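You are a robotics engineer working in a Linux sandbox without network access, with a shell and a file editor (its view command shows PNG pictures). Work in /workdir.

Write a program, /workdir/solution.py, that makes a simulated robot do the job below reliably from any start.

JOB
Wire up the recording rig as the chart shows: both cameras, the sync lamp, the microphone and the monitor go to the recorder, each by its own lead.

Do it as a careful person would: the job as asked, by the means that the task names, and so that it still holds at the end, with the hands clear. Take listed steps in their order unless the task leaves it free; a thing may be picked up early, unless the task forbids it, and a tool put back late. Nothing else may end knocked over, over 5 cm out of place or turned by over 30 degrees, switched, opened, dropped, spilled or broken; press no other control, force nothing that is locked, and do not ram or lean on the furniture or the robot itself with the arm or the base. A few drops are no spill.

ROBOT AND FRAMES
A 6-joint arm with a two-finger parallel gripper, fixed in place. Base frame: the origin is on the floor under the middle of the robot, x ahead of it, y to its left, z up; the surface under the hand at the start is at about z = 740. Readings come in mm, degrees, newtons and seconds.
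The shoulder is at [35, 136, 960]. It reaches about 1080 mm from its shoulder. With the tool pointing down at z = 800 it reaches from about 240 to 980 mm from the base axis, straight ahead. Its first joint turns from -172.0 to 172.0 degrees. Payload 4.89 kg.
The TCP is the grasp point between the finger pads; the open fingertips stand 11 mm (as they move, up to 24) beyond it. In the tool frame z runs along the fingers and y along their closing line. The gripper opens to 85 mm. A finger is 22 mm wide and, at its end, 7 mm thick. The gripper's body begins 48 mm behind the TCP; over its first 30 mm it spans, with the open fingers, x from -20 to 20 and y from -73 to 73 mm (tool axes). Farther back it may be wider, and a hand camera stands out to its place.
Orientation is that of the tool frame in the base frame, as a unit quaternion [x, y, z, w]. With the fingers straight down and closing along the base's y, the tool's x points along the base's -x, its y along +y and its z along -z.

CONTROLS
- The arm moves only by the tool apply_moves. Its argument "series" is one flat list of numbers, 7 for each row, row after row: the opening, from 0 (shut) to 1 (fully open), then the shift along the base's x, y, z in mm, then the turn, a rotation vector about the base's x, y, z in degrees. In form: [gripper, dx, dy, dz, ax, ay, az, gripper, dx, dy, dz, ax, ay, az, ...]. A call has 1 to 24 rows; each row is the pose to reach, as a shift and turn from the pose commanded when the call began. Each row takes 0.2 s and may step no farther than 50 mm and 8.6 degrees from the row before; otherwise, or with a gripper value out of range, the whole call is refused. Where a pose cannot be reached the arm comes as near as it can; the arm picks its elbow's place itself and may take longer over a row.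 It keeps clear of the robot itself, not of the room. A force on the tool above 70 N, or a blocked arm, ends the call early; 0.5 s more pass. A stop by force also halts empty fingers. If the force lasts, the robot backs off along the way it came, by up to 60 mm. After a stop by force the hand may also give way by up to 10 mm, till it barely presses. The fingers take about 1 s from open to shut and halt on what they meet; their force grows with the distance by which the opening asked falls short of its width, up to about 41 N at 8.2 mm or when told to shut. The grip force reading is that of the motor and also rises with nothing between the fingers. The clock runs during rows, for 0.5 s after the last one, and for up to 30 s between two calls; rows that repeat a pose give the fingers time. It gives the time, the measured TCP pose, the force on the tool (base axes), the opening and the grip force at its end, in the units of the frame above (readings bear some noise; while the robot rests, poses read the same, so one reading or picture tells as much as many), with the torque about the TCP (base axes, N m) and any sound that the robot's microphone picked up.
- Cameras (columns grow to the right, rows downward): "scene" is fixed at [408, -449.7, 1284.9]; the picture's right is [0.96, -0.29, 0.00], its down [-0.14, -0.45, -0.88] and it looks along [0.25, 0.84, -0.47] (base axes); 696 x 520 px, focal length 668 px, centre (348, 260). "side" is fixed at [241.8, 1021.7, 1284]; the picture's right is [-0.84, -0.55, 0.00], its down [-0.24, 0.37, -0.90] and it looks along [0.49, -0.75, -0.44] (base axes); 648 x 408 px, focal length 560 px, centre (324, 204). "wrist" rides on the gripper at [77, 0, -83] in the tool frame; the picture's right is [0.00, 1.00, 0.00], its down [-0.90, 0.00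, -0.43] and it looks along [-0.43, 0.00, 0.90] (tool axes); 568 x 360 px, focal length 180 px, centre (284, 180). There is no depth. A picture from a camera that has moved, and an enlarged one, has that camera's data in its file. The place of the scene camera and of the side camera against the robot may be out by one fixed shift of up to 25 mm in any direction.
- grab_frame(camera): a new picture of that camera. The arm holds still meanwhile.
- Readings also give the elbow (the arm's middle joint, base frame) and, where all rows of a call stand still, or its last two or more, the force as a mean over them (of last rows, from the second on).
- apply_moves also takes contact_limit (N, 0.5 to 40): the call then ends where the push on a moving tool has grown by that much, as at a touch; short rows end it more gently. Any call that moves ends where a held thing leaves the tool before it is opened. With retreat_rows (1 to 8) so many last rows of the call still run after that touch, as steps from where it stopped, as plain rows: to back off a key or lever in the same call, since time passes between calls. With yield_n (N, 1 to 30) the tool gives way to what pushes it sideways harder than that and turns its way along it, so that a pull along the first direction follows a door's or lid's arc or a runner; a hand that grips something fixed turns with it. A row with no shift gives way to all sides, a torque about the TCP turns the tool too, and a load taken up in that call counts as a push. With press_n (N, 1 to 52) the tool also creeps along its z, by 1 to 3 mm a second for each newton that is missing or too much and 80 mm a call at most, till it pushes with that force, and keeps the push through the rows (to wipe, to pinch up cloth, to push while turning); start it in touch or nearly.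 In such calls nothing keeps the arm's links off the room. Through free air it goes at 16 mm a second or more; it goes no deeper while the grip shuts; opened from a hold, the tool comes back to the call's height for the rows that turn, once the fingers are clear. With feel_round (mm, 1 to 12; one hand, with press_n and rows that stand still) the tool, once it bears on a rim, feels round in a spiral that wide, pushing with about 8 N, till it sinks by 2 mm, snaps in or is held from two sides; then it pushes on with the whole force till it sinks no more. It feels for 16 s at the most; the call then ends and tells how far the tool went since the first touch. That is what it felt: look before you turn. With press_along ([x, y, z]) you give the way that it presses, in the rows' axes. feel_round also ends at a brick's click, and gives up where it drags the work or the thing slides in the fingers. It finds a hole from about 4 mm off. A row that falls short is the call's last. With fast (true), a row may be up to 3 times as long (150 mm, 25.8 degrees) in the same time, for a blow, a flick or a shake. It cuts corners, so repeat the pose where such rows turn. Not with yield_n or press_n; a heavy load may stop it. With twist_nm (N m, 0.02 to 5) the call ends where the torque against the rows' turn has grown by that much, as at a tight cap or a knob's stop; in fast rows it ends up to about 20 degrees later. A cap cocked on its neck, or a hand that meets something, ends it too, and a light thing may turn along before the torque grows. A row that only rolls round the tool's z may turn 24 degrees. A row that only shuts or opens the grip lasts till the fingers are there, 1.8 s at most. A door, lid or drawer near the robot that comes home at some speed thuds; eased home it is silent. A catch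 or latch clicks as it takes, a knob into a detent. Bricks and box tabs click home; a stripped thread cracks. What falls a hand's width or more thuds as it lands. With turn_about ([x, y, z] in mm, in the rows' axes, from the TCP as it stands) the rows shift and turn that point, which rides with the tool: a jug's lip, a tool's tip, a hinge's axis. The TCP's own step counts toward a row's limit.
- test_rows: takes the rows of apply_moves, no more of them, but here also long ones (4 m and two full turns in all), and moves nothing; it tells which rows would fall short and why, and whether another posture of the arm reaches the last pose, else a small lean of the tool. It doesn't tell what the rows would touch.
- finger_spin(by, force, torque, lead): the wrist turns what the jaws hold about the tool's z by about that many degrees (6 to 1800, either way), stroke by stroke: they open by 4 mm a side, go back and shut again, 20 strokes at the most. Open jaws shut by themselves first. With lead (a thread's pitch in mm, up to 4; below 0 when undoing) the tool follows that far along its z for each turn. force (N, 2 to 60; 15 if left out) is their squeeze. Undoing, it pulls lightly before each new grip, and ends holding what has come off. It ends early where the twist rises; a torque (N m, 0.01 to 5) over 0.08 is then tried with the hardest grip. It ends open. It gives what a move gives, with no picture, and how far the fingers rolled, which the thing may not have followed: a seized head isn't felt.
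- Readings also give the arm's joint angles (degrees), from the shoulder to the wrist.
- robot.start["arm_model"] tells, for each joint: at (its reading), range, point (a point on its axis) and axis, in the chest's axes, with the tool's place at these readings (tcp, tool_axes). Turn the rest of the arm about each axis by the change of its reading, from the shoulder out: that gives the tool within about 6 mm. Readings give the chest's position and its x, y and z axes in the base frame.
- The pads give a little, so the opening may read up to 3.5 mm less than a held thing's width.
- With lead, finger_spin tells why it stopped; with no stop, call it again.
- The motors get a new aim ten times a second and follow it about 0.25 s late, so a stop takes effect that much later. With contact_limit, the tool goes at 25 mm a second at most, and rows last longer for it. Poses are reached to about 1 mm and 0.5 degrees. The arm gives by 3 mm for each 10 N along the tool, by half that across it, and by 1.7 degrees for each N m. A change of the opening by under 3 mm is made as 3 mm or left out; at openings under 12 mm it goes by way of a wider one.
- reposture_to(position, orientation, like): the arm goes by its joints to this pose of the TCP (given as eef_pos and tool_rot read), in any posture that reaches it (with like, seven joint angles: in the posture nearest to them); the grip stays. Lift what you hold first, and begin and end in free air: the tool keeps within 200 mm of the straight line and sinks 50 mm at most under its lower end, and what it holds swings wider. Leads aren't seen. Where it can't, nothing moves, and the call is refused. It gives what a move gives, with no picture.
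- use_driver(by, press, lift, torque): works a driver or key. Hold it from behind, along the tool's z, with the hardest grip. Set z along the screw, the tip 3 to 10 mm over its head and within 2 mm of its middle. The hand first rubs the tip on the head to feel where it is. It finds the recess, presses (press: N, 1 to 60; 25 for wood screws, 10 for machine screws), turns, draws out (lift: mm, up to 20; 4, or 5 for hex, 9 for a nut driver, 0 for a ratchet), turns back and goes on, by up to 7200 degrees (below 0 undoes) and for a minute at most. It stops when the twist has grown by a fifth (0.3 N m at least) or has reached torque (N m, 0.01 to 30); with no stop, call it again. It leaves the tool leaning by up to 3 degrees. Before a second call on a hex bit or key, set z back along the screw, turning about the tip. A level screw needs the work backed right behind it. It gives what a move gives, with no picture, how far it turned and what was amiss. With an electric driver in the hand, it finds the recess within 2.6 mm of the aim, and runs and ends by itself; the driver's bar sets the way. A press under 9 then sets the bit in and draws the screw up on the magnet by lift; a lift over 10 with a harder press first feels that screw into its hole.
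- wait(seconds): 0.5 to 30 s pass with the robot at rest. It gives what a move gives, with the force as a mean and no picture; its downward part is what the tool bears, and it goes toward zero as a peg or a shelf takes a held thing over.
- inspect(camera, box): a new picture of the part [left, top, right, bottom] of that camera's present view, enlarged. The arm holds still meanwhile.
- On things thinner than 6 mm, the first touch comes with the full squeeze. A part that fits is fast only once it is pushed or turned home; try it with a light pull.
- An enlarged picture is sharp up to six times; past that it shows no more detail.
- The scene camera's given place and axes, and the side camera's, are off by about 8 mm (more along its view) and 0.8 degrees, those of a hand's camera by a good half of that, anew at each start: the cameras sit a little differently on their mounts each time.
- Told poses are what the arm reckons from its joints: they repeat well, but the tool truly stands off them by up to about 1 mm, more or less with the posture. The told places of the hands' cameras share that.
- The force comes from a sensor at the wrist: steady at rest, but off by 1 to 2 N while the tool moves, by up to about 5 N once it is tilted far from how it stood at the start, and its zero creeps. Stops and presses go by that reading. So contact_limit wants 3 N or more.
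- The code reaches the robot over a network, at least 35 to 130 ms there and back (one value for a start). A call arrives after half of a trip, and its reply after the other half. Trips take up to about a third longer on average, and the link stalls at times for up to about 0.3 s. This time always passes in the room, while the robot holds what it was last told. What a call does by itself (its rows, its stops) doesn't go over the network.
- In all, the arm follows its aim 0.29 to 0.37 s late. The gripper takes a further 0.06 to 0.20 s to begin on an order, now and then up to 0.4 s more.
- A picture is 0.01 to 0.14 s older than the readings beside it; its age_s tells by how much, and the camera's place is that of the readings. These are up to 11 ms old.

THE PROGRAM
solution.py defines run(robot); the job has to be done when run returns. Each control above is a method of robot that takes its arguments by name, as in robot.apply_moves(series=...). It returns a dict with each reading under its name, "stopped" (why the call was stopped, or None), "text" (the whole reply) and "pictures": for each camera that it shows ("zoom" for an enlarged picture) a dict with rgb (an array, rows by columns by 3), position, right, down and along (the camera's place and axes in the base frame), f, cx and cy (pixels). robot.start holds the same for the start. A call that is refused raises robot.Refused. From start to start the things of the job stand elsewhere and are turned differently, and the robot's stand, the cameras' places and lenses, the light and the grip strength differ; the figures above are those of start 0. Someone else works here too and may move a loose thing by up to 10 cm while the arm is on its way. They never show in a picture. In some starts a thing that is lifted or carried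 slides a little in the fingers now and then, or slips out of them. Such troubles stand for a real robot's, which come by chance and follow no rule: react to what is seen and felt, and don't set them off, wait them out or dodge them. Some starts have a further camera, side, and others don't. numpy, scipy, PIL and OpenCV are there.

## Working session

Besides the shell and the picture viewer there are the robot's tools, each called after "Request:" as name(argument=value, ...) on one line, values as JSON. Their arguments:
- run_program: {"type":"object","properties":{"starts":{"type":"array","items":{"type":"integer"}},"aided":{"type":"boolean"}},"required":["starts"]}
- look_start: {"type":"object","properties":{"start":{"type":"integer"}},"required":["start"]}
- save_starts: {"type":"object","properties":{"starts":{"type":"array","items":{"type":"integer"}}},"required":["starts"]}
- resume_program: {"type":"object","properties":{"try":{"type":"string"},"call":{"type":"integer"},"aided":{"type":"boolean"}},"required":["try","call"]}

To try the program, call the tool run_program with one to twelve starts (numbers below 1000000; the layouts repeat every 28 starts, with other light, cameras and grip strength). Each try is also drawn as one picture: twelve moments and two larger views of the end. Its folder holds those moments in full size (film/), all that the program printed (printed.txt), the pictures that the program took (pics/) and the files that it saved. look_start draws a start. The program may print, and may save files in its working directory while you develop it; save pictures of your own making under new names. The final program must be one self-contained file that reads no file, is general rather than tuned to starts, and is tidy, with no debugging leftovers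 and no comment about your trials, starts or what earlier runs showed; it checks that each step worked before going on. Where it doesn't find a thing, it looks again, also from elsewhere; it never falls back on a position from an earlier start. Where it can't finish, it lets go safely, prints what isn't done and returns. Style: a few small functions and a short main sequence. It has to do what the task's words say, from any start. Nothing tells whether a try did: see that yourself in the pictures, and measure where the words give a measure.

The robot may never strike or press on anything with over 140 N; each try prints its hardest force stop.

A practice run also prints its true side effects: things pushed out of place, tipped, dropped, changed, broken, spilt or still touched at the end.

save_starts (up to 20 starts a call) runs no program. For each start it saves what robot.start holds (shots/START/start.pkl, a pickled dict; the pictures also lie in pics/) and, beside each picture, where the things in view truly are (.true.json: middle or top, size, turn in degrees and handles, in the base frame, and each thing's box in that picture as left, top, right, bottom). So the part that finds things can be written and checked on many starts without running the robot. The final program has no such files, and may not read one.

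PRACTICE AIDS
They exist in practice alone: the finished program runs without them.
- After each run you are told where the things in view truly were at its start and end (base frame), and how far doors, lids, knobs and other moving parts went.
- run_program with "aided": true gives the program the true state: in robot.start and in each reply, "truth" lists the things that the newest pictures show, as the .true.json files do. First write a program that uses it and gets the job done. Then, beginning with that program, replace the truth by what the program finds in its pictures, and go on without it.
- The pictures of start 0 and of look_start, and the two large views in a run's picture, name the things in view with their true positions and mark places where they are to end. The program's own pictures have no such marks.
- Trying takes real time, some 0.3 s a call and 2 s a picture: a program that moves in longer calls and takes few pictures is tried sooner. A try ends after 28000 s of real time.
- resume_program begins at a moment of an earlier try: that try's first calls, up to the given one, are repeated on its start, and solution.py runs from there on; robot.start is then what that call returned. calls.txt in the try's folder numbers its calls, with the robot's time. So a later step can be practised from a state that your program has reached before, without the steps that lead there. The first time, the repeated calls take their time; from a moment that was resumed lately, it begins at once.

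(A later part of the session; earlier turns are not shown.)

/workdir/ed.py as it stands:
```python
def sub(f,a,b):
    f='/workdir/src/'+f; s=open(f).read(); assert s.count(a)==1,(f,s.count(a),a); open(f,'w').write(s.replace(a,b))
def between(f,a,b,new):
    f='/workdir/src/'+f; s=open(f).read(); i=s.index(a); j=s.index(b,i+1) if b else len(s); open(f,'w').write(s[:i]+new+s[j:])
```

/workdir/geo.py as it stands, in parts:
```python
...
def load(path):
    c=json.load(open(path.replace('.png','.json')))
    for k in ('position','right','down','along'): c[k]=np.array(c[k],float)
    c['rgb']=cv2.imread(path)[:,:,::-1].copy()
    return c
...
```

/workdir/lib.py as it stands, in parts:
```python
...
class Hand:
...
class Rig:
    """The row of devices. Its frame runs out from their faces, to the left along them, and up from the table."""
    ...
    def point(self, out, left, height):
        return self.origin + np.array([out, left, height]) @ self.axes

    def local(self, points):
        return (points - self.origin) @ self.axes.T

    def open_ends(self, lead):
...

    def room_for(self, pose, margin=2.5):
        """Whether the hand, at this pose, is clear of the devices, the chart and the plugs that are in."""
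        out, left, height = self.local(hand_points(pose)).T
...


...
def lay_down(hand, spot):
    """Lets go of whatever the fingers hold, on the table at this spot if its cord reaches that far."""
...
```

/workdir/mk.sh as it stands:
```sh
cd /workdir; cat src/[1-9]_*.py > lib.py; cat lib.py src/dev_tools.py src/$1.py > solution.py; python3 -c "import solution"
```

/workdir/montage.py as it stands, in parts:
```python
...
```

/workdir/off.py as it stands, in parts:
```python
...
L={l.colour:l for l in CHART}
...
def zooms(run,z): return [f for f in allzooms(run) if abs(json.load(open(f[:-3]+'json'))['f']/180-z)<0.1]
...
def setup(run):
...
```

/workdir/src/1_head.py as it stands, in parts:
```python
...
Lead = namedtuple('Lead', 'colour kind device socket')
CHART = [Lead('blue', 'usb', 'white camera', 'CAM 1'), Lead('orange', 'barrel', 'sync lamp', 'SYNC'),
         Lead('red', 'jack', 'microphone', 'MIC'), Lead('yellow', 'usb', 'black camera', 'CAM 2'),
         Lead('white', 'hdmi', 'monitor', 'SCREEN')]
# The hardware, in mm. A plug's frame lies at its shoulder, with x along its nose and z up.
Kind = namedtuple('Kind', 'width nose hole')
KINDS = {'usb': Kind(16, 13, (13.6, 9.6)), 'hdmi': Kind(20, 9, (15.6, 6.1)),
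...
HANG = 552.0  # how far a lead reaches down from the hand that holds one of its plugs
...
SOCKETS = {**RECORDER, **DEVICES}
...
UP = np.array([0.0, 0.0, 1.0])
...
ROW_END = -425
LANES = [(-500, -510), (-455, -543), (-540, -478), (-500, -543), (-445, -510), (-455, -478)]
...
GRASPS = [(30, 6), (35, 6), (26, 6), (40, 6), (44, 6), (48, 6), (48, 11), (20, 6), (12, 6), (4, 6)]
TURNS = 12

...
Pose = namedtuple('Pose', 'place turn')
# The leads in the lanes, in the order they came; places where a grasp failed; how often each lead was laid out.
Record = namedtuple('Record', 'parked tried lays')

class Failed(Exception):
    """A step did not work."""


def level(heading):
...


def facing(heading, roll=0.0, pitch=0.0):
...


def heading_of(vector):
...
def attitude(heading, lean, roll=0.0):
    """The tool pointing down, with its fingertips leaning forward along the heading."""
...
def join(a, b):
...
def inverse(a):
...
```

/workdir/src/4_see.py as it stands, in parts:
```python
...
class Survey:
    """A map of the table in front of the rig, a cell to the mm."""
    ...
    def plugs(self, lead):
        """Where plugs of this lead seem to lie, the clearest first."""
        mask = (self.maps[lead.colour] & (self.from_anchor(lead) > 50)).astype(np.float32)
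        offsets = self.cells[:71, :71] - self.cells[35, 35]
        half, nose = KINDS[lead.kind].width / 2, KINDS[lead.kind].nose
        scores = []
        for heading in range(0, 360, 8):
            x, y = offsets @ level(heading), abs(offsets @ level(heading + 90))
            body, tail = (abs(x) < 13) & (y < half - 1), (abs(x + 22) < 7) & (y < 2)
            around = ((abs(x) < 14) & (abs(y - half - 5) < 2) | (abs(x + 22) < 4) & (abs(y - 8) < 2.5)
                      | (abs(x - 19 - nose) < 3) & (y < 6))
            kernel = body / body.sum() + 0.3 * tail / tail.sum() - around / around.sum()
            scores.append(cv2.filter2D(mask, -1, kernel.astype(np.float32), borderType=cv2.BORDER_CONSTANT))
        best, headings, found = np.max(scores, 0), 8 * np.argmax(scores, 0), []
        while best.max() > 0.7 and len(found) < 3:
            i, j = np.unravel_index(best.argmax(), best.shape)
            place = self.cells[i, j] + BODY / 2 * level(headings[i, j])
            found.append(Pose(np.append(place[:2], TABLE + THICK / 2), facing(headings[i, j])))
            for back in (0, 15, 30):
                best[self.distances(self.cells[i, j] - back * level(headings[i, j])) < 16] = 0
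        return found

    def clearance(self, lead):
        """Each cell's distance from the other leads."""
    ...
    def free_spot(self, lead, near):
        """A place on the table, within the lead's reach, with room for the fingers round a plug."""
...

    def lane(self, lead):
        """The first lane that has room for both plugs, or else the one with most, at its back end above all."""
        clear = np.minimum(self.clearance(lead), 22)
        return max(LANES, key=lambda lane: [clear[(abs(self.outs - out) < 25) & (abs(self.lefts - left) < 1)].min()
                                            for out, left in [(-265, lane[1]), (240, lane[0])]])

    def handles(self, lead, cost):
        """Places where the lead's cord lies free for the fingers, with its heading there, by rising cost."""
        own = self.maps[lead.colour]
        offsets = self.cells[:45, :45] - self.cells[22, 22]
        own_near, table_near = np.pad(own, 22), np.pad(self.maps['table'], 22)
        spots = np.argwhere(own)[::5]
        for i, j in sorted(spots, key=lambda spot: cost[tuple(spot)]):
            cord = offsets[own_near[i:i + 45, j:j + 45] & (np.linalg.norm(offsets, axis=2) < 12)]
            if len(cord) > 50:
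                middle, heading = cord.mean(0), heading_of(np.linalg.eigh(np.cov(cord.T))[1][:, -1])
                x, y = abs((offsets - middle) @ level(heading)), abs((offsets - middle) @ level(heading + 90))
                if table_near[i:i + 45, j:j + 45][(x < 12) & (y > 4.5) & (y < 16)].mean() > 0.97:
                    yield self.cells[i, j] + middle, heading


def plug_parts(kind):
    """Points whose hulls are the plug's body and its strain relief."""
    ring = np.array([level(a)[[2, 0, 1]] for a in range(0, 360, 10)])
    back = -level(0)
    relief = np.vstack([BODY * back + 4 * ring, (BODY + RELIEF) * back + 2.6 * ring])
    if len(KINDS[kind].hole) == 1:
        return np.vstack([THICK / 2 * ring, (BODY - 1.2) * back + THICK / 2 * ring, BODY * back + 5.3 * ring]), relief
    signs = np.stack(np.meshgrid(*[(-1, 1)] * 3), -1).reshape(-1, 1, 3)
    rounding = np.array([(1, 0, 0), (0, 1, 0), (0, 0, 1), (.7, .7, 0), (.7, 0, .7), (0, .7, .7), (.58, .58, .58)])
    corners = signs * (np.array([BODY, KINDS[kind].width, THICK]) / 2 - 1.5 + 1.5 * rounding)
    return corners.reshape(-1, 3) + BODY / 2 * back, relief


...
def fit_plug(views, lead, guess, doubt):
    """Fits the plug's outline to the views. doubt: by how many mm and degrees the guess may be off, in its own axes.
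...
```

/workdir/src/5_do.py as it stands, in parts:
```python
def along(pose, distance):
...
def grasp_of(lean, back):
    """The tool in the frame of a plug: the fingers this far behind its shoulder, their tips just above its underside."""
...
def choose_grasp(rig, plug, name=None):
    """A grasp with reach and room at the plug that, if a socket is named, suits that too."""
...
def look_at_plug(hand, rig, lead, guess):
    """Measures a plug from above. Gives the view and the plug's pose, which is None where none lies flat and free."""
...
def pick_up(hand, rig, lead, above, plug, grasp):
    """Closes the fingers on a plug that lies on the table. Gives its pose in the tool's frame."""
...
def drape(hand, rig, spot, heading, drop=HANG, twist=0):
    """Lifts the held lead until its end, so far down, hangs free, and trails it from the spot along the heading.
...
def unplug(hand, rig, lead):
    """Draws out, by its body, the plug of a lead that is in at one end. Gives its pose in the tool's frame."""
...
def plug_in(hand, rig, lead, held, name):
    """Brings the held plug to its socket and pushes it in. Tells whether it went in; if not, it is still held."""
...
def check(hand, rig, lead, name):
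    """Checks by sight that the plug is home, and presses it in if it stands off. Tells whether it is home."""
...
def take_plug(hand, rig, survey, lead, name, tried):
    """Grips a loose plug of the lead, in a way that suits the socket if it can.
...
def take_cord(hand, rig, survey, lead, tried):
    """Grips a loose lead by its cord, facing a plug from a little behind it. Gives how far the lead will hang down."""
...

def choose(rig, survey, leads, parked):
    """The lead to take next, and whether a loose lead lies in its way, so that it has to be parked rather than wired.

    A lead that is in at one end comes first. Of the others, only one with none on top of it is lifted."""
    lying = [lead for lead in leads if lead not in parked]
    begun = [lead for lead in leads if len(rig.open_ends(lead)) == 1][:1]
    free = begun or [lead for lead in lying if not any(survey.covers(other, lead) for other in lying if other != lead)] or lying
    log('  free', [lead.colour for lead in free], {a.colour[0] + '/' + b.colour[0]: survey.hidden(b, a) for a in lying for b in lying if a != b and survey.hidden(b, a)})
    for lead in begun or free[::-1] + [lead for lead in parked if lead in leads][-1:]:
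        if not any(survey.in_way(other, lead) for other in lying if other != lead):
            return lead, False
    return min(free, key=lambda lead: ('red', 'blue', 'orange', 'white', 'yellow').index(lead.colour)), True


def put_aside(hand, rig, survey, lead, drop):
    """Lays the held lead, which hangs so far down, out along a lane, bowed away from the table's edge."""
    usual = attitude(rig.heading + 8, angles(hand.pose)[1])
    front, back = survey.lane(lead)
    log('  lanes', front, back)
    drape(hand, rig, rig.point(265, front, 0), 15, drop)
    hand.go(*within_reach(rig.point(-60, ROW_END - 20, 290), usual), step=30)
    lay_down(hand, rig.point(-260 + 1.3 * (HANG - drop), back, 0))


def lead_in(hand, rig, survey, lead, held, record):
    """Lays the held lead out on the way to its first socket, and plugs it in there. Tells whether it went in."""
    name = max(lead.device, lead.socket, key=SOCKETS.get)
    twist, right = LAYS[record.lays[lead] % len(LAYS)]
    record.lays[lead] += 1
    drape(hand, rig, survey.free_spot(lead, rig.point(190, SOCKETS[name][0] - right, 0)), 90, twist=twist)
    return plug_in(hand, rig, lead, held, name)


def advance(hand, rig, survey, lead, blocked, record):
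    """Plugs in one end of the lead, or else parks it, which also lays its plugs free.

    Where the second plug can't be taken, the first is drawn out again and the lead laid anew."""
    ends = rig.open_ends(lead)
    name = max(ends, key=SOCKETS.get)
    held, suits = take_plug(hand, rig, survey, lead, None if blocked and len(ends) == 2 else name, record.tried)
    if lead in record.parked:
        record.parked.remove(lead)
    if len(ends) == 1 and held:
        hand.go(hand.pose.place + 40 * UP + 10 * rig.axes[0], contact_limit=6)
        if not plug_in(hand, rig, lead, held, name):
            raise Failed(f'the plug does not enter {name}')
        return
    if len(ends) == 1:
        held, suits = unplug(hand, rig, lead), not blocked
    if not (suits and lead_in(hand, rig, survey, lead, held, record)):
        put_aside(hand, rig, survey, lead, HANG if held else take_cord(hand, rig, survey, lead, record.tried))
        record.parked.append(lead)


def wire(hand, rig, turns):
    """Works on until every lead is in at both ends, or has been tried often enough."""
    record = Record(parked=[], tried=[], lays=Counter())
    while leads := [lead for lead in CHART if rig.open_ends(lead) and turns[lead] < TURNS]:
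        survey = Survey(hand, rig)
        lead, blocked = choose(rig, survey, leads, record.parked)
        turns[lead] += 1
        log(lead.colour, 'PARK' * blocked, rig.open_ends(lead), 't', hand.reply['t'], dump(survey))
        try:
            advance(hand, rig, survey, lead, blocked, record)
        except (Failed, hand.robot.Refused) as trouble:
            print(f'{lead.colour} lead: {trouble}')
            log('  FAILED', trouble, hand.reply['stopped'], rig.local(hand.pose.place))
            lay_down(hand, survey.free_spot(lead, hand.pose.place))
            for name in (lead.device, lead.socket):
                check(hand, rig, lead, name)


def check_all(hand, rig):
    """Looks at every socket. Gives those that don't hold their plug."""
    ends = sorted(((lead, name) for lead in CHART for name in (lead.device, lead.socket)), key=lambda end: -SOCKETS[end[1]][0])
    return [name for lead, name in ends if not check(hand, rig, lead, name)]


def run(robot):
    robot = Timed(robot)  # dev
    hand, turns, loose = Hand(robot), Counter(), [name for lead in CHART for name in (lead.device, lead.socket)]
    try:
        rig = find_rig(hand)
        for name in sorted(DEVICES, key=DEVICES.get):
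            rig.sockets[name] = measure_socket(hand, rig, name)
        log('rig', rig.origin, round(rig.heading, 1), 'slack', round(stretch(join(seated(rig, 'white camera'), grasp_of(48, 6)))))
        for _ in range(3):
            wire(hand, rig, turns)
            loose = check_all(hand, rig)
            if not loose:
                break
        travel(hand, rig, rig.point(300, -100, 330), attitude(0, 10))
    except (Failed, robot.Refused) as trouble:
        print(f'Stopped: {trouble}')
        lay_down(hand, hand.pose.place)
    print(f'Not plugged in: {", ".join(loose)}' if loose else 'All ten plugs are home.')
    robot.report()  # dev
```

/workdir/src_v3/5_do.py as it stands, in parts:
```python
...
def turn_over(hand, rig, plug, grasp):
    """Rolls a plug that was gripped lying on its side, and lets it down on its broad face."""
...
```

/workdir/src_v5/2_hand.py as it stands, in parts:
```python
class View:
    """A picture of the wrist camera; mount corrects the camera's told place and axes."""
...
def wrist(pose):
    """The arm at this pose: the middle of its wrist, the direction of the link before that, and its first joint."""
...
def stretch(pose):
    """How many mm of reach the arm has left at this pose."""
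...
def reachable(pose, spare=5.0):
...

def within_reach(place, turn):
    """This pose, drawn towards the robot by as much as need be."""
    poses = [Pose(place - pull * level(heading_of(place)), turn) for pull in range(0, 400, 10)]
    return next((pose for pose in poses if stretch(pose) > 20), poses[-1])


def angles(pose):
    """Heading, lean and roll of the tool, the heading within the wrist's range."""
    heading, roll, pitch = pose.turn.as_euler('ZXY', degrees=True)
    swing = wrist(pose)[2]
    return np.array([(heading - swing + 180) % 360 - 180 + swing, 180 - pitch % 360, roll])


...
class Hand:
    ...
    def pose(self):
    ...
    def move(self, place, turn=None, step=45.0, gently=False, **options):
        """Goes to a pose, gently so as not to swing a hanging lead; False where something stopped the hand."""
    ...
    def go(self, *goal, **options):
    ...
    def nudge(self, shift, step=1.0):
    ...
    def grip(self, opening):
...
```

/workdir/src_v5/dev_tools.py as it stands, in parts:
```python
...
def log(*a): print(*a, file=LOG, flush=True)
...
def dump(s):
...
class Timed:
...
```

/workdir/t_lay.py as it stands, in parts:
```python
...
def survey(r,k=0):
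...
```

View /workdir/v.png

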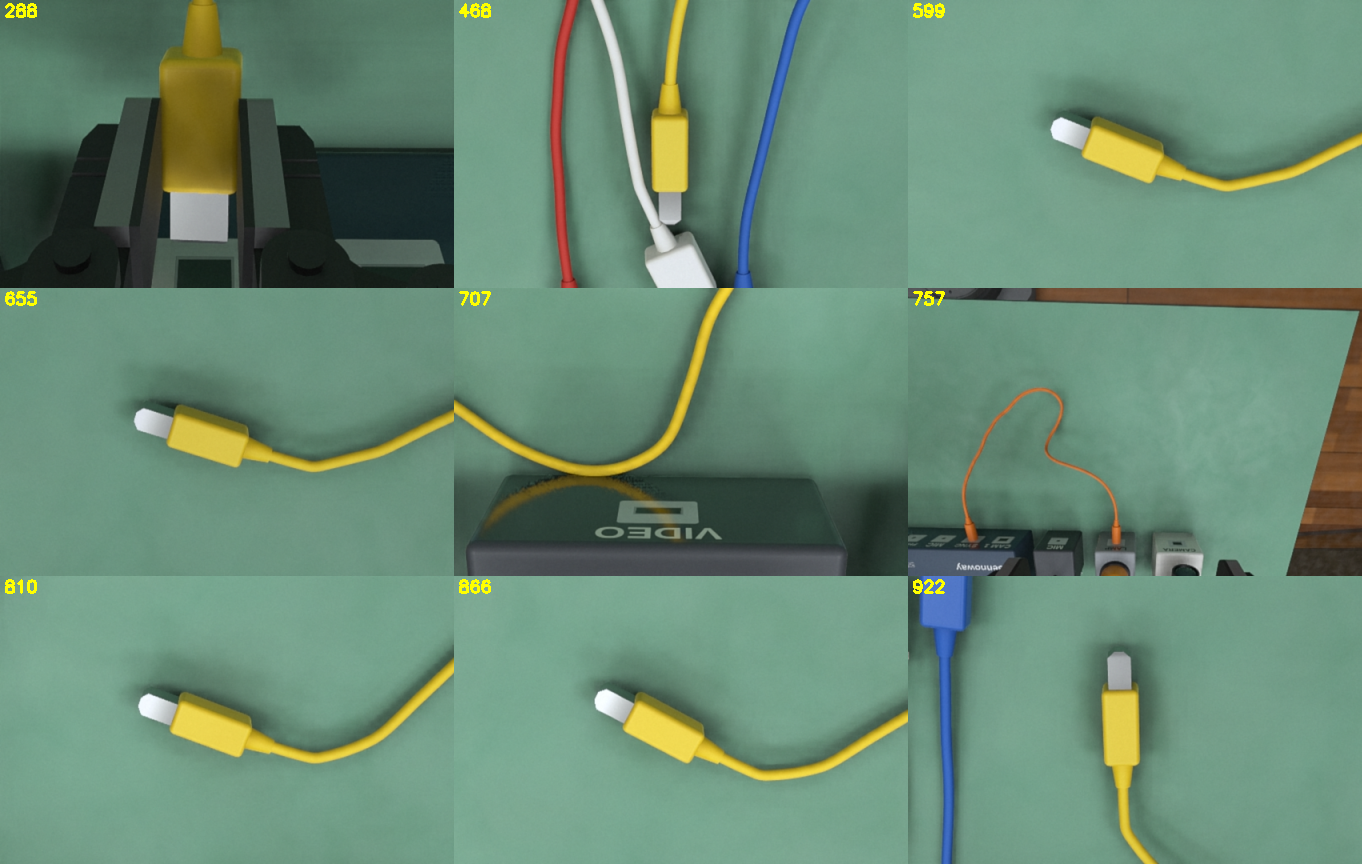

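```bash
cd /workdir && cp -r src src_v6 && cat src/exp5.py; python3 - <<'E'
from ed import *
between('1_head.py',"Kind = namedtuple","HANG =",'''Kind = namedtuple('Kind', 'width thick nose hole')
KINDS = {'usb': Kind(16, 13, 13, (13.6, 9.6)), 'usb on its side': Kind(13, 16, 13, ()),
         'hdmi': Kind(20, 13, 9, (15.6, 6.1)), 'hdmi on its side': Kind(13, 20, 9, ()),
         'barrel': Kind(13, 13, 10, (7.1,)), 'jack': Kind(13, 13, 14, (5.1,))}
BODY, THICK, RELIEF, PLATE, SOCKET_HEIGHT = 28.0, 13.0, 10.0, (27.2, 21.2), 42.0
''')
sub('4_see.py',"TABLE + THICK / 2), facing","TABLE + KINDS[lead.kind].thick / 2), facing")
sub('4_see.py',"np.array([BODY, KINDS[kind].width, THICK])","np.array([BODY, *KINDS[kind][:2]])")
between('2_hand.py',"def within_reach(","def angles(",'''def within_reach(place, turn):
    """This pose, drawn towards the robot, or pushed ahead to keep the arm off its body, by as much as need be."""
    shifts = [-pull * level(heading_of(place)) for pull in range(0, 400, 10)]
    if wrist(Pose(place, turn))[2] < -72:
        shifts = [push * level(0) for push in range(0, 100, 5)]
    poses = [Pose(place + shift, turn) for shift in shifts]
    return next((pose for pose in poses if stretch(pose) > 20 and wrist(pose)[2] >= -72), poses[-1])


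''')
sub('5_do.py','''def choose(rig,''','''def turn_over(hand, rig, survey, lead, side):
    """Takes a plug that lies on its side, rolls it past its edge and lets it down. Tells whether there was one."""
    edgeways = lead._replace(kind=f'{lead.kind} on its side')
    for guess in survey.plugs(edgeways)[:2] if edgeways.kind in KINDS else []:
        above, plug = look_at_plug(hand, rig, edgeways, guess)
        grasp = plug and choose_grasp(rig, plug)
        if grasp:
            break
    else:
        return False
    held = pick_up(hand, rig, edgeways, above, plug, grasp)
    spot = survey.free_spot(lead, plug.place) + 12 * UP
    tool = join(Pose(spot, facing(rig.heading, 56 * side)), inverse(held))
    log('  turn over', rig.local(spot), side, reachable(tool), rig.room_for(tool), wrist(tool)[2])
    hand.go(hand.pose.place + 50 * UP, contact_limit=6)
    hand.go(tool.place + 50 * UP, tool.turn, contact_limit=9)
    hand.go(tool.place + 20 * UP)
    hand.move(tool.place, contact_limit=3)
    log('  lowered', hand.pose.place - tool.place)
    hand.nudge(3 * UP)
    hand.grip(THICK + 6)
    hand.go(hand.pose.place - 40 * tool.turn.apply(UP), step=10)
    hand.go(hand.pose.place + 60 * UP, attitude(rig.heading, 20))
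    return True


def choose(rig,''')
E
sh mk.sh none; cat > t_side.py <<'E'
from off import *
import re
from multiprocessing import Pool
def job(run):
    m,rig=setup(run); Z=zooms(run,6); out=[]
    lines=open(run+'/log.txt').read().splitlines(); looks=[]
    for l in lines:
        if re.search(r' map\d\d$',l): c=l.split()[0]
        if l.startswith('  look'):
            n=list(map(float,re.findall(r'-?\d+\.?\d*',l))); looks.append((c,n))
    Z=Z[len(Z)-len(looks):]
    for f,(c,n) in zip(Z,looks):
        if c in('white','yellow','blue'):
            e=L[c]._replace(kind=L[c].kind+' on its side')
            v=View(geo.load(f),m); g=Pose(rig.point(*n[1:3],KINDS[e.kind].thick/2),facing(n[4]))
            ways=[g,Pose(along(g,-BODY),g.turn*facing(180))]
            p,s=max((fit_plug([v],e,q,[20,20,0,0,0,40]) for q in ways),key=lambda f:f[1])
            out.append((run[5:],c,n[0],round(float(s),2),rig.local(p.place).round().tolist(),round(heading_of(p.turn.apply(level(0))))))
    return out
if __name__=='__main__':
    for r in sum(Pool(2).map(job,['runs/021_start52','runs/020_start41','runs/020_start30']),[]): print(*r)
E
python3 t_side.py; awk '$NF=="inspect"{printf "%s:%s ",$1,$2}' runs/020_start41/calls.txt | cut -c400-900
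```

```text
class Done(Exception): pass
main_run, main_plug_in = run, plug_in
def skew_test(hand, rig, lead, held, name):
    ahead, nose = -rig.axes[0], 13
    def seat(yaw, roll):
        turn = facing(rig.heading + yaw, roll)
        return Pose(rig.sockets[name] + 11 * level(rig.heading) - turn.apply([11, 0, 0]), turn)
    tool = join(seat(6, 6), inverse(held))
    hand.go(*within_reach(tool.place - 110 * ahead + 60 * UP, tool.turn))
    hand.go(*within_reach(tool.place - 45 * ahead + 30 * UP, tool.turn), contact_limit=6)
    for yaw, roll in LIST:
        tool = join(seat(yaw, roll), inverse(held))
        if stretch(tool) < -1: log('skip', yaw, roll, round(stretch(tool))); continue
        hand.go(tool.place - (nose + 20) * ahead, tool.turn, contact_limit=8)
        held = see_held(hand, lead, held)
        tool = join(seat(yaw, roll), inverse(held))
        hand.settle(Pose(tool.place - (nose + 3) * ahead, tool.turn))
        log('skew', yaw, roll, 'left', round(stretch(tool)), 'held', ps(held))
        snapped, gap = push(hand, ahead, tool.place, 99, 24)
        t = [t for t in hand.robot.grab_frame(camera='wrist')['truth'] if t['name'] == 'blue plug' and t['centre'][2] > 765]
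        log('  true', [(round(-(np.array(k['centre']) - rig.sockets[name]) @ ahead - 12.5, 1), k['yaw'] + 90 - round(rig.heading)) for k in t], hand.reply['grip_width'])
        hand.nudge(-20 * ahead, 1.5)
    raise Done
def run(robot):
    global plug_in, choose, LIST
    s = {571.7: 16, 552.4: 10, 523.3: 18, 575.7: 7}.get(round(robot.start['eef_pos'][0], 1))
    if s is None: return main_run(robot)
    grasp_of.__defaults__ = (14.0 if s in (16, 18) else 6.0,)
    LIST = [(6, 6), (4, 8), (8, 2), (0, 12), (9, 0), (5, 5), (2, 10), (10, 4)] if s == 16 else [(0, 6), (4, 0), (4, 4), (0, 9), (6, 0), (6, 3), (0, 12), (8, 0), (6, 6), (4, 8)]
    plug_in = skew_test
    def choose(rig, survey, leads, parked):
        top = [l for l in CHART[1:] if l not in parked and survey.covers(l, CHART[0])]
        return (top[0], True) if top else (CHART[0], False)
    try: main_run(robot)
    except Done: pass
021_start52 blue 0.83 0.45 [71.0, -136.0, 8.0] 101
021_start52 white 0.82 0.51 [250.0, 39.0, 10.0] -73
021_start52 white 0.83 0.45 [226.0, 30.0, 10.0] -84
021_start52 white 0.3 0.4 [225.0, 49.0, 10.0] 84
021_start52 white 0.41 0.45 [226.0, 30.0, 10.0] -85
021_start52 yellow 0.83 0.39 [75.0, 125.0, 8.0] -97
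021_start52 yellow 0.36 0.81 [-206.0, -504.0, 8.0] 1
021_start52 yellow 0.69 0.54 [241.0, -499.0, 8.0] -169
021_start52 yellow 0.31 0.8 [-206.0, -504.0, 8.0] 1
021_start52 yellow 0.37 0.81 [-206.0, -504.0, 8.0] 1
021_start52 yellow 0.38 0.81 [-244.0, -444.0, 8.0] 38
021_start52 yellow 0.74 0.53 [222.0, -534.0, 8.0] -163
021_start52 yellow 0.51 0.83 [209.0, -353.0, 8.0] -111
021_start52 yellow 0.22 0.28 [254.0, -156.0, 8.0] -61
021_start52 yellow 0.23 0.27 [59.0, -119.0, 8.0] -1
021_start52 yellow 0.53 0.83 [197.0, -296.0, 8.0] -107
021_start52 yellow 0.06 0.25 [256.0, -95.0, 8.0] 124
021_start52 yellow 0.22 0.26 [79.0, -118.0, 8.0] -174
021_start52 yellow 0.27 0.3 [26.0, -240.0, 8.0] 136
021_start52 yellow 0.26 0.28 [14.0, -192.0, 8.0] -122
021_start52 yellow 0.48 0.83 [167.0, -378.0, 8.0] -110
021_start52 yellow 0.18 0.27 [267.0, -184.0, 8.0] -127
021_start52 yellow 0.29 0.33 [155.0, -321.0, 8.0] -62
021_start52 yellow 0.54 0.83 [224.0, -312.0, 8.0] -117
021_start52 yellow 0.18 0.21 [277.0, -123.0, 8.0] -77
021_start52 yellow 0.0 0.0 [220.0, -119.0, 8.0] -16
021_start52 yellow 0.3 0.73 [194.0, -387.0, 8.0] -178
021_start52 yellow 0.25 0.25 [115.0, -144.0, 8.0] 110
021_start52 yellow 0.28 0.75 [163.0, -403.0, 8.0] -177
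021_start52 white 0.81 0.36 [-231.0, -499.0, 10.0] -161
021_start52 white 0.8 0.44 [202.0, -471.0, 10.0] 1
021_start52 white 0.29 0.36 [233.0, -472.0, 10.0] -176
021_start52 white 0.29 0.36 [233.0, -472.0, 10.0] -176
021_start52 white 0.81 0.42 [226.0, -491.0, 10.0] -1
021_start52 white 0.48 0.34 [235.0, -500.0, 10.0] -13
021_start52 white 0.49 0.32 [235.0, -500.0, 10.0] -13
021_start52 white 0.82 0.39 [200.0, -469.0, 10.0] 50
021_start52 white 0.71 0.44 [191.0, -337.0, 10.0] 155
021_start52 white 0.24 0.31 [232.0, -309.0, 10.0] 114
021_start52 white 0.4 0.81 [137.0, -310.0, 10.0] -46
020_start41 blue 0.84 0.43 [69.0, -50.0, 8.0] 81
020_start41 yellow 0.83 0.4 [133.0, 149.0, 8.0] -101
020_start41 yellow 0.83 0.39 [238.0, -437.0, 8.0] -102
020_start41 white 0.81 0.44 [90.0, -16.0, 10.0] 43
020_start41 white 0.49 0.81 [198.0, -362.0, 10.0] -93
020_start41 white 0.51 0.8 [194.0, -360.0, 10.0] -89
020_start41 white 0.18 0.26 [149.0, -126.0, 10.0] 34
020_start41 white 0.25 0.74 [195.0, -333.0, 10.0] 92
020_start41 white 0.49 0.8 [195.0, -359.0, 10.0] -87
020_start41 white 0.22 0.39 [151.0, -142.0, 10.0] -149
020_start41 white 0.51 0.8 [195.0, -358.0, 10.0] -90
020_start41 white 0.22 0.41 [150.0, -134.0, 10.0] -159
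020_start41 white 0.27 0.75 [195.0, -330.0, 10.0] 91
020_start41 white 0.52 0.8 [195.0, -357.0, 10.0] -91
020_start41 white 0.21 0.42 [146.0, -133.0, 10.0] -157
020_start41 white 0.49 0.79 [195.0, -359.0, 10.0] -89
020_start41 white 0.26 0.42 [153.0, -138.0, 10.0] -154
020_start41 white 0.53 0.8 [195.0, -356.0, 10.0] -89
020_start41 white 0.24 0.44 [153.0, -138.0, 10.0] -153
020_start41 white 0.48 0.81 [195.0, -359.0, 10.0] -90
020_start41 white 0.13 0.39 [126.0, -126.0, 10.0] 17
020_start41 white 0.26 0.72 [195.0, -331.0, 10.0] 92
020_start41 white 0.83 0.4 [186.0, -356.0, 10.0] -82
020_start41 blue 0.83 0.56 [-281.0, -536.0, 8.0] 6
020_start41 blue 0.83 0.55 [192.0, 96.0, 8.0] -75
020_start30 blue 0.84 0.62 [97.0, -53.0, 8.0] 62
020_start30 yellow 0.83 0.4 [90.0, 81.0, 8.0] -110
020_start30 yellow 0.83 0.37 [171.0, -395.0, 8.0] -66
020_start30 white 0.83 0.6 [213.0, 88.0, 10.0] -92
020_start30 white 0.83 0.6 [189.0, -355.0, 10.0] -79
020_start30 blue 0.81 0.54 [-280.0, -538.0, 8.0] 8
020_start30 blue 0.83 0.55 [206.0, 75.0, 8.0] -83
020_start30 white 0.31 0.43 [190.0, -271.0, 10.0] 73
020_start30 white 0.83 0.43 [195.0, -323.0, 10.0] -94
 215:482.7 217:486.0 219:491.9 222:497.2 240:570.6 260:601.7 262:605.0 264:608.2 266:611.0 268:616.8 274:631.7 289:698.3 310:730.8 312:734.0 314:737.1 316:739.9 318:744.8 320:747.4 322:750.1 328:764.5 343:831.3 363:862.1 365:865.2 367:868.4 369:871.1 371:876.0 373:878.6 379:892.5 394:959.1 415:992.0 417:995.2 419:998.3 421:1001.1 423:1005.9 425:1008.4 427:1011.0 433:1025.7 448:1092.5 465:1119.1 467:1122.2 469:1125.4 471:1128.2 473:1133.2 475:1135.7 481:1149.5 496:1216.3 517:1249.2 519:1252.3 521:
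```

```bash
cd /workdir && python3 - <<'E'
from off import *
cfg={}
for r,t,f,c in (('021_start52',1331,['CAM 2','SYNC','sync lamp'],'yellow'),('020_start41',611,['CAM 2','black camera','SCREEN'],'white')):
    m,rig=setup('runs/'+r); cfg[t]=(m.tolist(),rig.origin.tolist(),float(rig.heading),f,c)
open('src/exp7.py','w').write('CFG = '+repr(cfg)+'''
def run(robot):
    t = min(CFG, key=lambda t: abs(t - robot.start['t'])); m, o, h, filled, colour = CFG[t]
    robot = Timed(robot); robot.start = robot.grab_frame(camera='wrist')
    hand, rig, lead = Hand(robot), Rig(np.array(o), h), [l for l in CHART if l.colour == colour][0]
    hand.mount, rig.filled = np.array(m), set(filled)
    try:
        for k, side in enumerate((1, -1, 1, -1, 0)):
            survey = Survey(hand, rig); log('round', k, dump(survey))
            for guess in survey.plugs(lead)[:1]:
                above, plug = look_at_plug(hand, rig, lead, guess)
            if plug: log('FLAT'); break
            if not side: break
            try: log(turn_over(hand, rig, survey, lead, side))
            except Failed as e: log('FAILED', e); lay_down(hand, survey.free_spot(lead, hand.pose.place))
    except Done: pass
    print(open('log.txt').read())
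''')
E
sh mk.sh exp7
```

```text
(no output)
```

Request:
resume_program(try="020_start41", call=266)

```text
start 41: the program crashed; ended at 611 s after 1 calls; force stops 0; side effects: none; picture: runs/022_start41/film.png
truly, at the start (base frame, mm): blue lead middle [538.0, 166.0, 743.0]; blue plug middle [540.0, 314.0, 746.0], turned -8.0 degrees; blue plug middle [580.0, 308.0, 746.0], turned -8.0 degrees; orange lead middle [333.0, 658.0, 727.0]; orange plug middle [364.0, 518.0, 746.0], turned -155.0 degrees; orange plug middle [401.0, 534.0, 746.0], turned -156.0 degrees; red lead middle [428.0, 200.0, 743.0]; red plug middle [424.0, 349.0, 746.0], turned -6.0 degrees; red plug middle [464.0, 344.0, 746.0], turned -6.0 degrees; white lead middle [574.0, 532.0, 743.0]; white plug middle [547.0, 388.0, 746.0], turned 178.0 degrees; white plug middle [587.0, 387.0, 746.0], turned 177.0 degrees; yellow lead middle [574.0, 676.0, 743.0]; yellow plug middle [520.0, 531.0, 746.0], turned 169.0 degrees; yellow plug middle [565.0, 534.0, 746.0], turned 162.0 degrees
truly, at the end (base frame, mm): blue lead middle [660.0, -157.0, 744.0]; blue plug middle [410.0, -102.0, 746.0], turned 88.0 degrees; blue plug middle [918.0, -169.0, 747.0], turned -87.0 degrees; orange lead middle [333.0, 658.0, 727.0]; orange plug middle [364.0, 518.0, 746.0], turned -155.0 degrees; orange plug middle [401.0, 534.0, 746.0], turned -156.0 degrees; red lead middle [671.0, -108.0, 743.0]; red plug middle [921.0, -138.0, 747.0], turned -83.0 degrees; red plug middle [417.0, -127.0, 746.0], turned 93.0 degrees; white lead middle [503.0, 225.0, 767.0]; white plug middle [635.0, 301.0, 782.0], turned -90.0 degrees; white plug middle [452.0, 23.0, 750.0], turned 142.0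 degrees; yellow lead middle [537.0, 111.0, 754.0]; yellow plug middle [637.0, 255.0, 782.0], turned -90.0 degrees; yellow plug middle [637.0, -15.0, 782.0], turned -90.0 degrees; pen pot middle [930.0, -360.0, 789.0], turned -90.0 degrees
Traceback (most recent call last):
  File "solution.py", line 1045, in run
    hand, rig, lead = Hand(robot), Rig(np.array(o), h), [l for l in CHART if l.colour == colour][0]
                      ~~~~^^^^^^^
  File "solution.py", line 172, in __init__
    self.first_pose, self.first_view = self.pose, View(robot.start['pictures']['wrist'], self.mount)
                                       ^^^^^^^^^
  File "solution.py", line 176, in pose
    return Pose(np.array(self.reply['eef_pos'], float), Rot.from_quat(self.reply['tool_rot']))
                         ~~~~~~~~~~^^^^^^^^^^^
KeyError: 'eef_pos'
```

```bash
cd /workdir && sed -i "s/robot.start = robot.grab_frame(camera='wrist')/robot.start = {**robot.wait(seconds=0.5), 'pictures': robot.grab_frame(camera='wrist')['pictures']}/; s/t = min(CFG, key=lambda t: abs(t - robot.start\['t'\]))/now = robot.wait(seconds=0.5)['t']; t = min(CFG, key=lambda t: abs(t - now))/" src/exp7.py && sh mk.sh exp7
```

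```text
(no output)
```

Request:
resume_program(try="020_start41", call=266)

```text
start 41: the program ran to its end; ended at 684 s after 41 calls; force stops 0; side effects: none; picture: runs/023_start41/film.png
truly, at the start (base frame, mm): blue lead middle [538.0, 166.0, 743.0]; blue plug middle [540.0, 314.0, 746.0], turned -8.0 degrees; blue plug middle [580.0, 308.0, 746.0], turned -8.0 degrees; orange lead middle [333.0, 658.0, 727.0]; orange plug middle [364.0, 518.0, 746.0], turned -155.0 degrees; orange plug middle [401.0, 534.0, 746.0], turned -156.0 degrees; red lead middle [428.0, 200.0, 743.0]; red plug middle [424.0, 349.0, 746.0], turned -6.0 degrees; red plug middle [464.0, 344.0, 746.0], turned -6.0 degrees; white lead middle [574.0, 532.0, 743.0]; white plug middle [547.0, 388.0, 746.0], turned 178.0 degrees; white plug middle [587.0, 387.0, 746.0], turned 177.0 degrees; yellow lead middle [574.0, 676.0, 743.0]; yellow plug middle [520.0, 531.0, 746.0], turned 169.0 degrees; yellow plug middle [565.0, 534.0, 746.0], turned 162.0 degrees
truly, at the end (base frame, mm): blue lead middle [660.0, -157.0, 744.0]; blue plug middle [410.0, -102.0, 746.0], turned 88.0 degrees; blue plug middle [918.0, -169.0, 747.0], turned -87.0 degrees; orange lead middle [333.0, 658.0, 727.0]; orange plug middle [364.0, 518.0, 746.0], turned -155.0 degrees; orange plug middle [401.0, 534.0, 746.0], turned -156.0 degrees; red lead middle [671.0, -108.0, 743.0]; red plug middle [921.0, -138.0, 747.0], turned -83.0 degrees; red plug middle [417.0, -127.0, 746.0], turned 93.0 degrees; white lead middle [494.0, 208.0, 751.0]; white plug middle [635.0, 301.0, 782.0], turned -91.0 degrees; white plug middle [442.0, 5.0, 746.0], turned -159.0 degrees; yellow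 lead middle [536.0, 110.0, 756.0]; yellow plug middle [637.0, 255.0, 782.0], turned -90.0 degrees; yellow plug middle [637.0, -15.0, 782.0], turned -90.0 degrees
round 0 map00
  look 0.48 [ 192.6 -333.8    6.5] [86.  0.  0.] 
  look 0.82 [ 197.7 -361.6   10. ] [-93.   0.   0.] 
  refit 0.67 [ 197.8 -362.1   10.9] [-93.  -1.  -0.]
  short 0.5
  grip 12.7
  turn over [ 203. -354.   12.] 1 True True -62.587057127887135
  STOP [422.2  -0.2 813.5] [154.4  16.2 120.3] t: 655.6 | eef_pos: [440.6, 19.8, 818.2] | tool_rot: [0.502, 0.808, 0.029, 0.307] | force: [1.4, -0.1, 1.3] | torque: [0.06, 0.21, -0.07] | grip_width: 12.7 | grasp_force: 27.7 | joint angles: [-12.0, 24.1, 0.0, 159.5, 218.6, 98.4, 49.1] | elbow: [230.9, -28.9, 1348.0] | out of reach, approached as far as the arm can: row 7 (row 7: the arm would meet the robot's body; short by 3.0 mm and 6.0 degrees) | joints allow a turn about the tool's z of: [120.0, -220.0] | chest position: [0.1, -0.1, 959.8] | chest axes: [[1.0, 0.0, 0.0], [0.0, 1.0, 0.0], [0.0, 0.0, 1.0]]
FAILED the hand was stopped on its way
round 1 map01
  look 0.83 [ 202.  -378.4    6.5] [-69.   0.   0.] 
FLAT
```

```bash
cd /workdir && python3 - <<'E'
from ed import *
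between('5_do.py',"def turn_over(","def choose(rig,",'''def turn_over(hand, rig, survey, lead, side):
    """Takes a plug that lies on its side, rolls it past its edge and lets it down. Tells whether it could."""
    edgeways, grasp = lead._replace(kind=f'{lead.kind} on its side'), grasp_of(8, 4)
    for guess in survey.plugs(edgeways)[:2] if edgeways.kind in KINDS else []:
        above, plug = look_at_plug(hand, rig, edgeways, guess)
        if plug:
            break
    else:
        return False
    spot = survey.free_spot(lead, plug.place) + 12 * UP
    tools = [join(Pose(spot, facing(rig.heading + heading, roll)), grasp)
             for roll in (56 * side, -56 * side) for heading in (-45, 0, -20, 30)]
    log('  tools', [(round(stretch(t)), round(wrist(t)[2]), reachable(t), rig.room_for(t, 15)) for t in tools])
    tool = next((tool for tool in tools if reachable(tool) and stretch(tool) < 570 and rig.room_for(tool, 15)), None)
    if not (tool and reachable(join(plug, grasp)) and rig.room_for(join(plug, grasp))):
        return False
    log('  turn over', rig.local(spot), angles(tool))
    pick_up(hand, rig, edgeways, above, plug, grasp)
    hand.go(hand.pose.place + 50 * UP, contact_limit=6)
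    hand.go(tool.place + 50 * UP, tool.turn, contact_limit=9)
    hand.go(tool.place + 20 * UP)
    hand.move(tool.place, contact_limit=3)
    log('  lowered', hand.pose.place - tool.place)
    hand.nudge(3 * UP)
    hand.grip(THICK + 6)
    hand.go(hand.pose.place - 40 * tool.turn.apply(UP), step=10)
    hand.go(hand.pose.place + 80 * UP, attitude(rig.heading, 10))
    return True


''')
E
sh mk.sh exp7
```

```text
(no output)
```

Request:
resume_program(try="020_start41", call=266)

```text
start 41: the program ran to its end; ended at 689 s after 42 calls; force stops 0; side effects: none; picture: runs/024_start41/film.png
truly, at the start (base frame, mm): blue lead middle [538.0, 166.0, 743.0]; blue plug middle [540.0, 314.0, 746.0], turned -8.0 degrees; blue plug middle [580.0, 308.0, 746.0], turned -8.0 degrees; orange lead middle [333.0, 658.0, 727.0]; orange plug middle [364.0, 518.0, 746.0], turned -155.0 degrees; orange plug middle [401.0, 534.0, 746.0], turned -156.0 degrees; red lead middle [428.0, 200.0, 743.0]; red plug middle [424.0, 349.0, 746.0], turned -6.0 degrees; red plug middle [464.0, 344.0, 746.0], turned -6.0 degrees; white lead middle [574.0, 532.0, 743.0]; white plug middle [547.0, 388.0, 746.0], turned 178.0 degrees; white plug middle [587.0, 387.0, 746.0], turned 177.0 degrees; yellow lead middle [574.0, 676.0, 743.0]; yellow plug middle [520.0, 531.0, 746.0], turned 169.0 degrees; yellow plug middle [565.0, 534.0, 746.0], turned 162.0 degrees
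truly, at the end (base frame, mm): blue lead middle [660.0, -157.0, 744.0]; blue plug middle [410.0, -102.0, 746.0], turned 88.0 degrees; blue plug middle [918.0, -169.0, 747.0], turned -87.0 degrees; orange lead middle [333.0, 658.0, 727.0]; orange plug middle [364.0, 518.0, 746.0], turned -155.0 degrees; orange plug middle [401.0, 534.0, 746.0], turned -156.0 degrees; red lead middle [671.0, -108.0, 743.0]; red plug middle [921.0, -138.0, 747.0], turned -83.0 degrees; red plug middle [417.0, -127.0, 746.0], turned 93.0 degrees; white lead middle [465.0, 176.0, 750.0]; white plug middle [635.0, 301.0, 782.0], turned -91.0 degrees; white plug middle [393.0, -34.0, 746.0], turned -154.0 degrees; yellow lead middle [530.0, 114.0, 756.0]; yellow plug middle [637.0, 255.0, 782.0], turned -90.0 degrees; yellow plug middle [637.0, -15.0, 782.0], turned -90.0 degrees
round 0 map00
  look 0.51 [ 192.8 -333.6    6.5] [87.  0.  0.] 
  look 0.82 [ 198.1 -361.5   10. ] [-93.   0.   0.] 
  tools [(726, -64, np.False_, True), (521, -51, np.True_, True), (613, -57, np.True_, True), (406, -39, np.True_, True), (361, 8, np.True_, True), (525, 15, np.True_, True), (446, 13, np.True_, True), (596, 10, np.True_, True)]
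  turn over [ 203. -354.   12.] [-0.  8. 56.]
  refit 0.73 [ 197.8 -362.1    9.9] [-93.  -2.  -1.]
  short -0.2
  grip 12.7
  lowered [-0.2 -0.6  2.2]
True
round 1 map01
  look 0.83 [ 249.7 -416.3    6.5] [-64.   0.   0.] 
FLAT
```

```bash
cd /workdir && python3 - <<'E'
from ed import *
between('4_see.py',"    def lane(","    def handles(",'''    def lane(self, lead):
        """The first lane with room for both plugs, or else the best, at its back end above all; and if that has room."""
        clear = np.minimum(self.clearance(lead), 22)
        room = {lane: [clear[(abs(self.outs - out) < 25) & (abs(self.lefts - left) < 1)].min()
                       for out, left in [(-265, lane[1]), (240, lane[0])]] for lane in LANES}
        lane = max(LANES, key=room.get)
        return lane, room[lane][0] == 22

''')
between('5_do.py',"def put_aside(","def lead_in(",'''def put_aside(hand, rig, survey, lead, drop, blocked):
    """Lays the held lead, which hangs so far down, out straight: in a lane, or in front of the rig if those are full."""
    (front, back), room = survey.lane(lead)
    length, lean = 525 - 1.3 * (HANG - drop), angles(hand.pose)[1]
    if room or blocked:
        first, last, heading = rig.point(265, front, 0), rig.point(265 - length, back, 0), 10
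        between = rig.point(-60, ROW_END - 20, 290)
    else:
        first, heading = survey.free_spot(lead, rig.point(150, -250, 0)), 90
        last = survey.free_spot(lead, first + length * rig.axes[1])
        between = 0.4 * first + 0.6 * last + 290 * UP
    log('  lanes', front, back, room, rig.local(first), rig.local(last))
    drape(hand, rig, first, heading + 5, drop)
    hand.go(*within_reach(between, attitude(rig.heading + heading - 2, lean)), step=30)
    lay_down(hand, last)


''')
between('5_do.py',"def advance(","def check_all(",'''def advance(hand, rig, survey, lead, blocked, record):
    """Plugs in one end of the lead, or else puts it aside, which also lays its plugs free.

    Where the second plug can't be taken, it is turned over, or the first is drawn out again and the lead laid anew."""
    ends, turn = rig.open_ends(lead), record.turns[lead]
    name = max(ends, key=SOCKETS.get)
    held, suits = take_plug(hand, rig, survey, lead, None if blocked and len(ends) == 2 else name, record.tried)
    if lead in record.parked:
        record.parked.remove(lead)
    if len(ends) == 1:
        if held:
            hand.go(hand.pose.place + 40 * UP + 10 * rig.axes[0], contact_limit=6)
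            if not plug_in(hand, rig, lead, held, name):
                raise Failed(f'the plug does not enter {name}')
        if held or turn % 5 and turn_over(hand, rig, survey, lead, (-1) ** turn):
            return
        held, suits = unplug(hand, rig, lead), not blocked
    if not (suits and lead_in(hand, rig, survey, lead, held, record)):
        drop = HANG if held else take_cord(hand, rig, survey, lead, record.tried)
        put_aside(hand, rig, survey, lead, drop, blocked)
        record.parked.append(lead)


def wire(hand, rig, record):
    """Works on until every lead is in at both ends, or has been tried often enough."""
    while leads := [lead for lead in CHART if rig.open_ends(lead) and record.turns[lead] < TURNS]:
        survey = Survey(hand, rig)
        lead, blocked = choose(rig, survey, leads, record.parked)
        record.turns[lead] += 1
        log(lead.colour, 'PARK' * blocked, rig.open_ends(lead), 't', hand.reply['t'], dump(survey))
        try:
            advance(hand, rig, survey, lead, blocked, record)
        except (Failed, hand.robot.Refused) as trouble:
            print(f'{lead.colour} lead: {trouble}')
            log('  FAILED', trouble, hand.reply['stopped'], rig.local(hand.pose.place))
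            lay_down(hand, survey.free_spot(lead, hand.pose.place))
            for name in (lead.device, lead.socket):
                check(hand, rig, lead, name)


''')
between('1_head.py',"# The leads in the lanes","\n\nclass Failed","""# The leads put aside, in that order; places where a grasp failed; how often each lead was taken on, and laid out.
Record = namedtuple('Record', 'parked tried turns lays')
""")
sub('1_head.py',"TURNS = 12","TURNS = 16")
sub('5_do.py',"    hand, turns, loose = Hand(robot), Counter(), [name for lead in CHART for name in (lead.device, lead.socket)]\n","""    hand, record = Hand(robot), Record([], [], Counter(), Counter())
    loose = [name for lead in CHART for name in (lead.device, lead.socket)]
""")
sub('5_do.py',"wire(hand, rig, turns)","wire(hand, rig, record)")
E
sh mk.sh none; python3 t_m.py | grep lanes | cut -c1-70; python3 - <<'E'
from off import *
for r in ('021_start52','021_start51','021_start55','021_start128'):
    m,rig=setup('runs/'+r)
    for front in (-455,-500,-540):
      for lean in (40,50,68):
        t=attitude(rig.heading+15,lean); p=rig.point(265,front,0)+46*level(15)
        print(r,front,lean,[(round(wrist(Pose(p+h*UP,t))[2]),(within_reach(p+h*UP,t).place-p-h*UP).round().tolist()) for h in (612,564)])
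E
```

```text
020_start31 2 blue lanes ((-500, -510), np.True_) spots [[162.0, 109.0
020_start31 13 blue lanes ((-540, -478), np.True_) spots [[203.0, 153.
020_start31 13 red lanes ((-540, -478), np.True_) spots [[200.0, -38.0
020_start47 1 blue lanes ((-455, -543), np.True_) spots [[150.0, -47.0
020_start47 4 orange lanes ((-540, -478), np.False_) spots [[163.0, -3
020_start47 7 orange lanes ((-540, -478), np.False_) spots [[190.0, 0.
020_start41 8 white lanes ((-540, -478), np.False_) spots [[203.0, -35
020_start30 6 orange lanes ((-540, -478), np.True_) spots [[190.0, 56.
020_start30 6 red lanes ((-540, -478), np.True_) spots [[202.0, -100.0
020_start31 4 yellow lanes ((-455, -543), np.False_) spots [[190.0, -4
021_start52 -455 40 [(-70, [0.0, 0.0, 0.0]), (-70, [0.0, 0.0, 0.0])]
021_start52 -455 50 [(-77, [25.0, 0.0, 0.0]), (-77, [25.0, 0.0, 0.0])]
021_start52 -455 68 [(-86, [65.0, 0.0, 0.0]), (-86, [65.0, 0.0, 0.0])]
021_start52 -500 40 [(-73, [10.0, 0.0, 0.0]), (-73, [10.0, 0.0, 0.0])]
021_start52 -500 50 [(-79, [40.0, 0.0, 0.0]), (-79, [40.0, 0.0, 0.0])]
021_start52 -500 68 [(-86, [80.0, 0.0, 0.0]), (-86, [80.0, 0.0, 0.0])]
021_start52 -540 40 [(-75, [20.0, 0.0, 0.0]), (-75, [20.0, 0.0, 0.0])]
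021_start52 -540 50 [(-80, [55.0, 0.0, 0.0]), (-80, [55.0, 0.0, 0.0])]
021_start52 -540 68 [(-87, [95.0, 0.0, 0.0]), (-87, [95.0, 0.0, 0.0])]
021_start51 -455 40 [(-48, [0.0, 0.0, 0.0]), (-48, [0.0, 0.0, 0.0])]
021_start51 -455 50 [(-52, [0.0, 0.0, 0.0]), (-52, [0.0, 0.0, 0.0])]
021_start51 -455 68 [(-58, [0.0, 0.0, 0.0]), (-58, [0.0, 0.0, 0.0])]
021_start51 -500 40 [(-52, [0.0, 0.0, 0.0]), (-52, [0.0, 0.0, 0.0])]
021_start51 -500 50 [(-56, [0.0, 0.0, 0.0]), (-56, [0.0, 0.0, 0.0])]
021_start51 -500 68 [(-61, [0.0, 0.0, 0.0]), (-61, [0.0, 0.0, 0.0])]
021_start51 -540 40 [(-55, [0.0, 0.0, 0.0]), (-55, [0.0, 0.0, 0.0])]
021_start51 -540 50 [(-59, [0.0, 0.0, 0.0]), (-59, [0.0, 0.0, 0.0])]
021_start51 -540 68 [(-64, [0.0, 0.0, 0.0]), (-64, [0.0, 0.0, 0.0])]
021_start55 -455 40 [(-66, [0.0, 0.0, 0.0]), (-66, [0.0, 0.0, 0.0])]
021_start55 -455 50 [(-74, [10.0, 0.0, 0.0]), (-74, [10.0, 0.0, 0.0])]
021_start55 -455 68 [(-85, [50.0, 0.0, 0.0]), (-85, [50.0, 0.0, 0.0])]
021_start55 -500 40 [(-70, [0.0, 0.0, 0.0]), (-70, [0.0, 0.0, 0.0])]
021_start55 -500 50 [(-77, [25.0, 0.0, 0.0]), (-77, [25.0, 0.0, 0.0])]
021_start55 -500 68 [(-86, [65.0, 0.0, 0.0]), (-86, [65.0, 0.0, 0.0])]
021_start55 -540 40 [(-73, [5.0, 0.0, 0.0]), (-73, [5.0, 0.0, 0.0])]
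021_start55 -540 50 [(-79, [40.0, 0.0, 0.0]), (-79, [40.0, 0.0, 0.0])]
021_start55 -540 68 [(-86, [80.0, 0.0, 0.0]), (-86, [80.0, 0.0, 0.0])]
021_start128 -455 40 [(-42, [0.0, 0.0, 0.0]), (-42, [0.0, 0.0, 0.0])]
021_start128 -455 50 [(-52, [0.0, 0.0, 0.0]), (-52, [0.0, 0.0, 0.0])]
021_start128 -455 68 [(-72, [5.0, 0.0, 0.0]), (-72, [5.0, 0.0, 0.0])]
021_start128 -500 40 [(-52, [0.0, 0.0, 0.0]), (-52, [0.0, 0.0, 0.0])]
021_start128 -500 50 [(-62, [0.0, 0.0, 0.0]), (-62, [0.0, 0.0, 0.0])]
021_start128 -500 68 [(-79, [20.0, 0.0, 0.0]), (-79, [20.0, 0.0, 0.0])]
021_start128 -540 40 [(-59, [0.0, 0.0, 0.0]), (-59, [0.0, 0.0, 0.0])]
021_start128 -540 50 [(-68, [0.0, 0.0, 0.0]), (-68, [0.0, 0.0, 0.0])]
021_start128 -540 68 [(-82, [30.0, 0.0, 0.0]), (-82, [30.0, 0.0, 0.0])]
```

```bash
cd /workdir && python3 - <<'E'
from ed import *
sub('4_see.py',"room[lane][0] == 22","room[lane][0] > 16")
E
cat > src/exp8.py <<'E'
def run(robot):
    hand = Hand(robot)
    for lean, z in ((50, 1352), (50, 1290), (40, 1352), (68, 1352), (68, 1290)):
        hand.go((600, -100, z), attitude(15, lean))
        for y in (-130, -175, -220, -260):
            xs = np.arange(560, 329, -10); p = hand.pose.place
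            r = robot.test_rows(series=[float(v) for x in xs for v in (1, x - p[0], y - p[1], 0, 0, 0, 0)])
            import re
            m = re.search(r'row (\d+)', r['text']); k = int(m.group(1)) - 1 if m else None
            if k is None: print(lean, z, y, 'all ok', r['text'][:80]); continue
            t = Pose(np.array([xs[k], y, z], float), attitude(15, lean))
            print(lean, z, y, 'fails at x', xs[k], 'swing', round(wrist(t)[2]), 'wrist', wrist(t)[0].round(), 'stretch', round(stretch(t)), r['text'][:70].replace('\n', '|'))
E
sh mk.sh exp8
```

```text
(no output)
```

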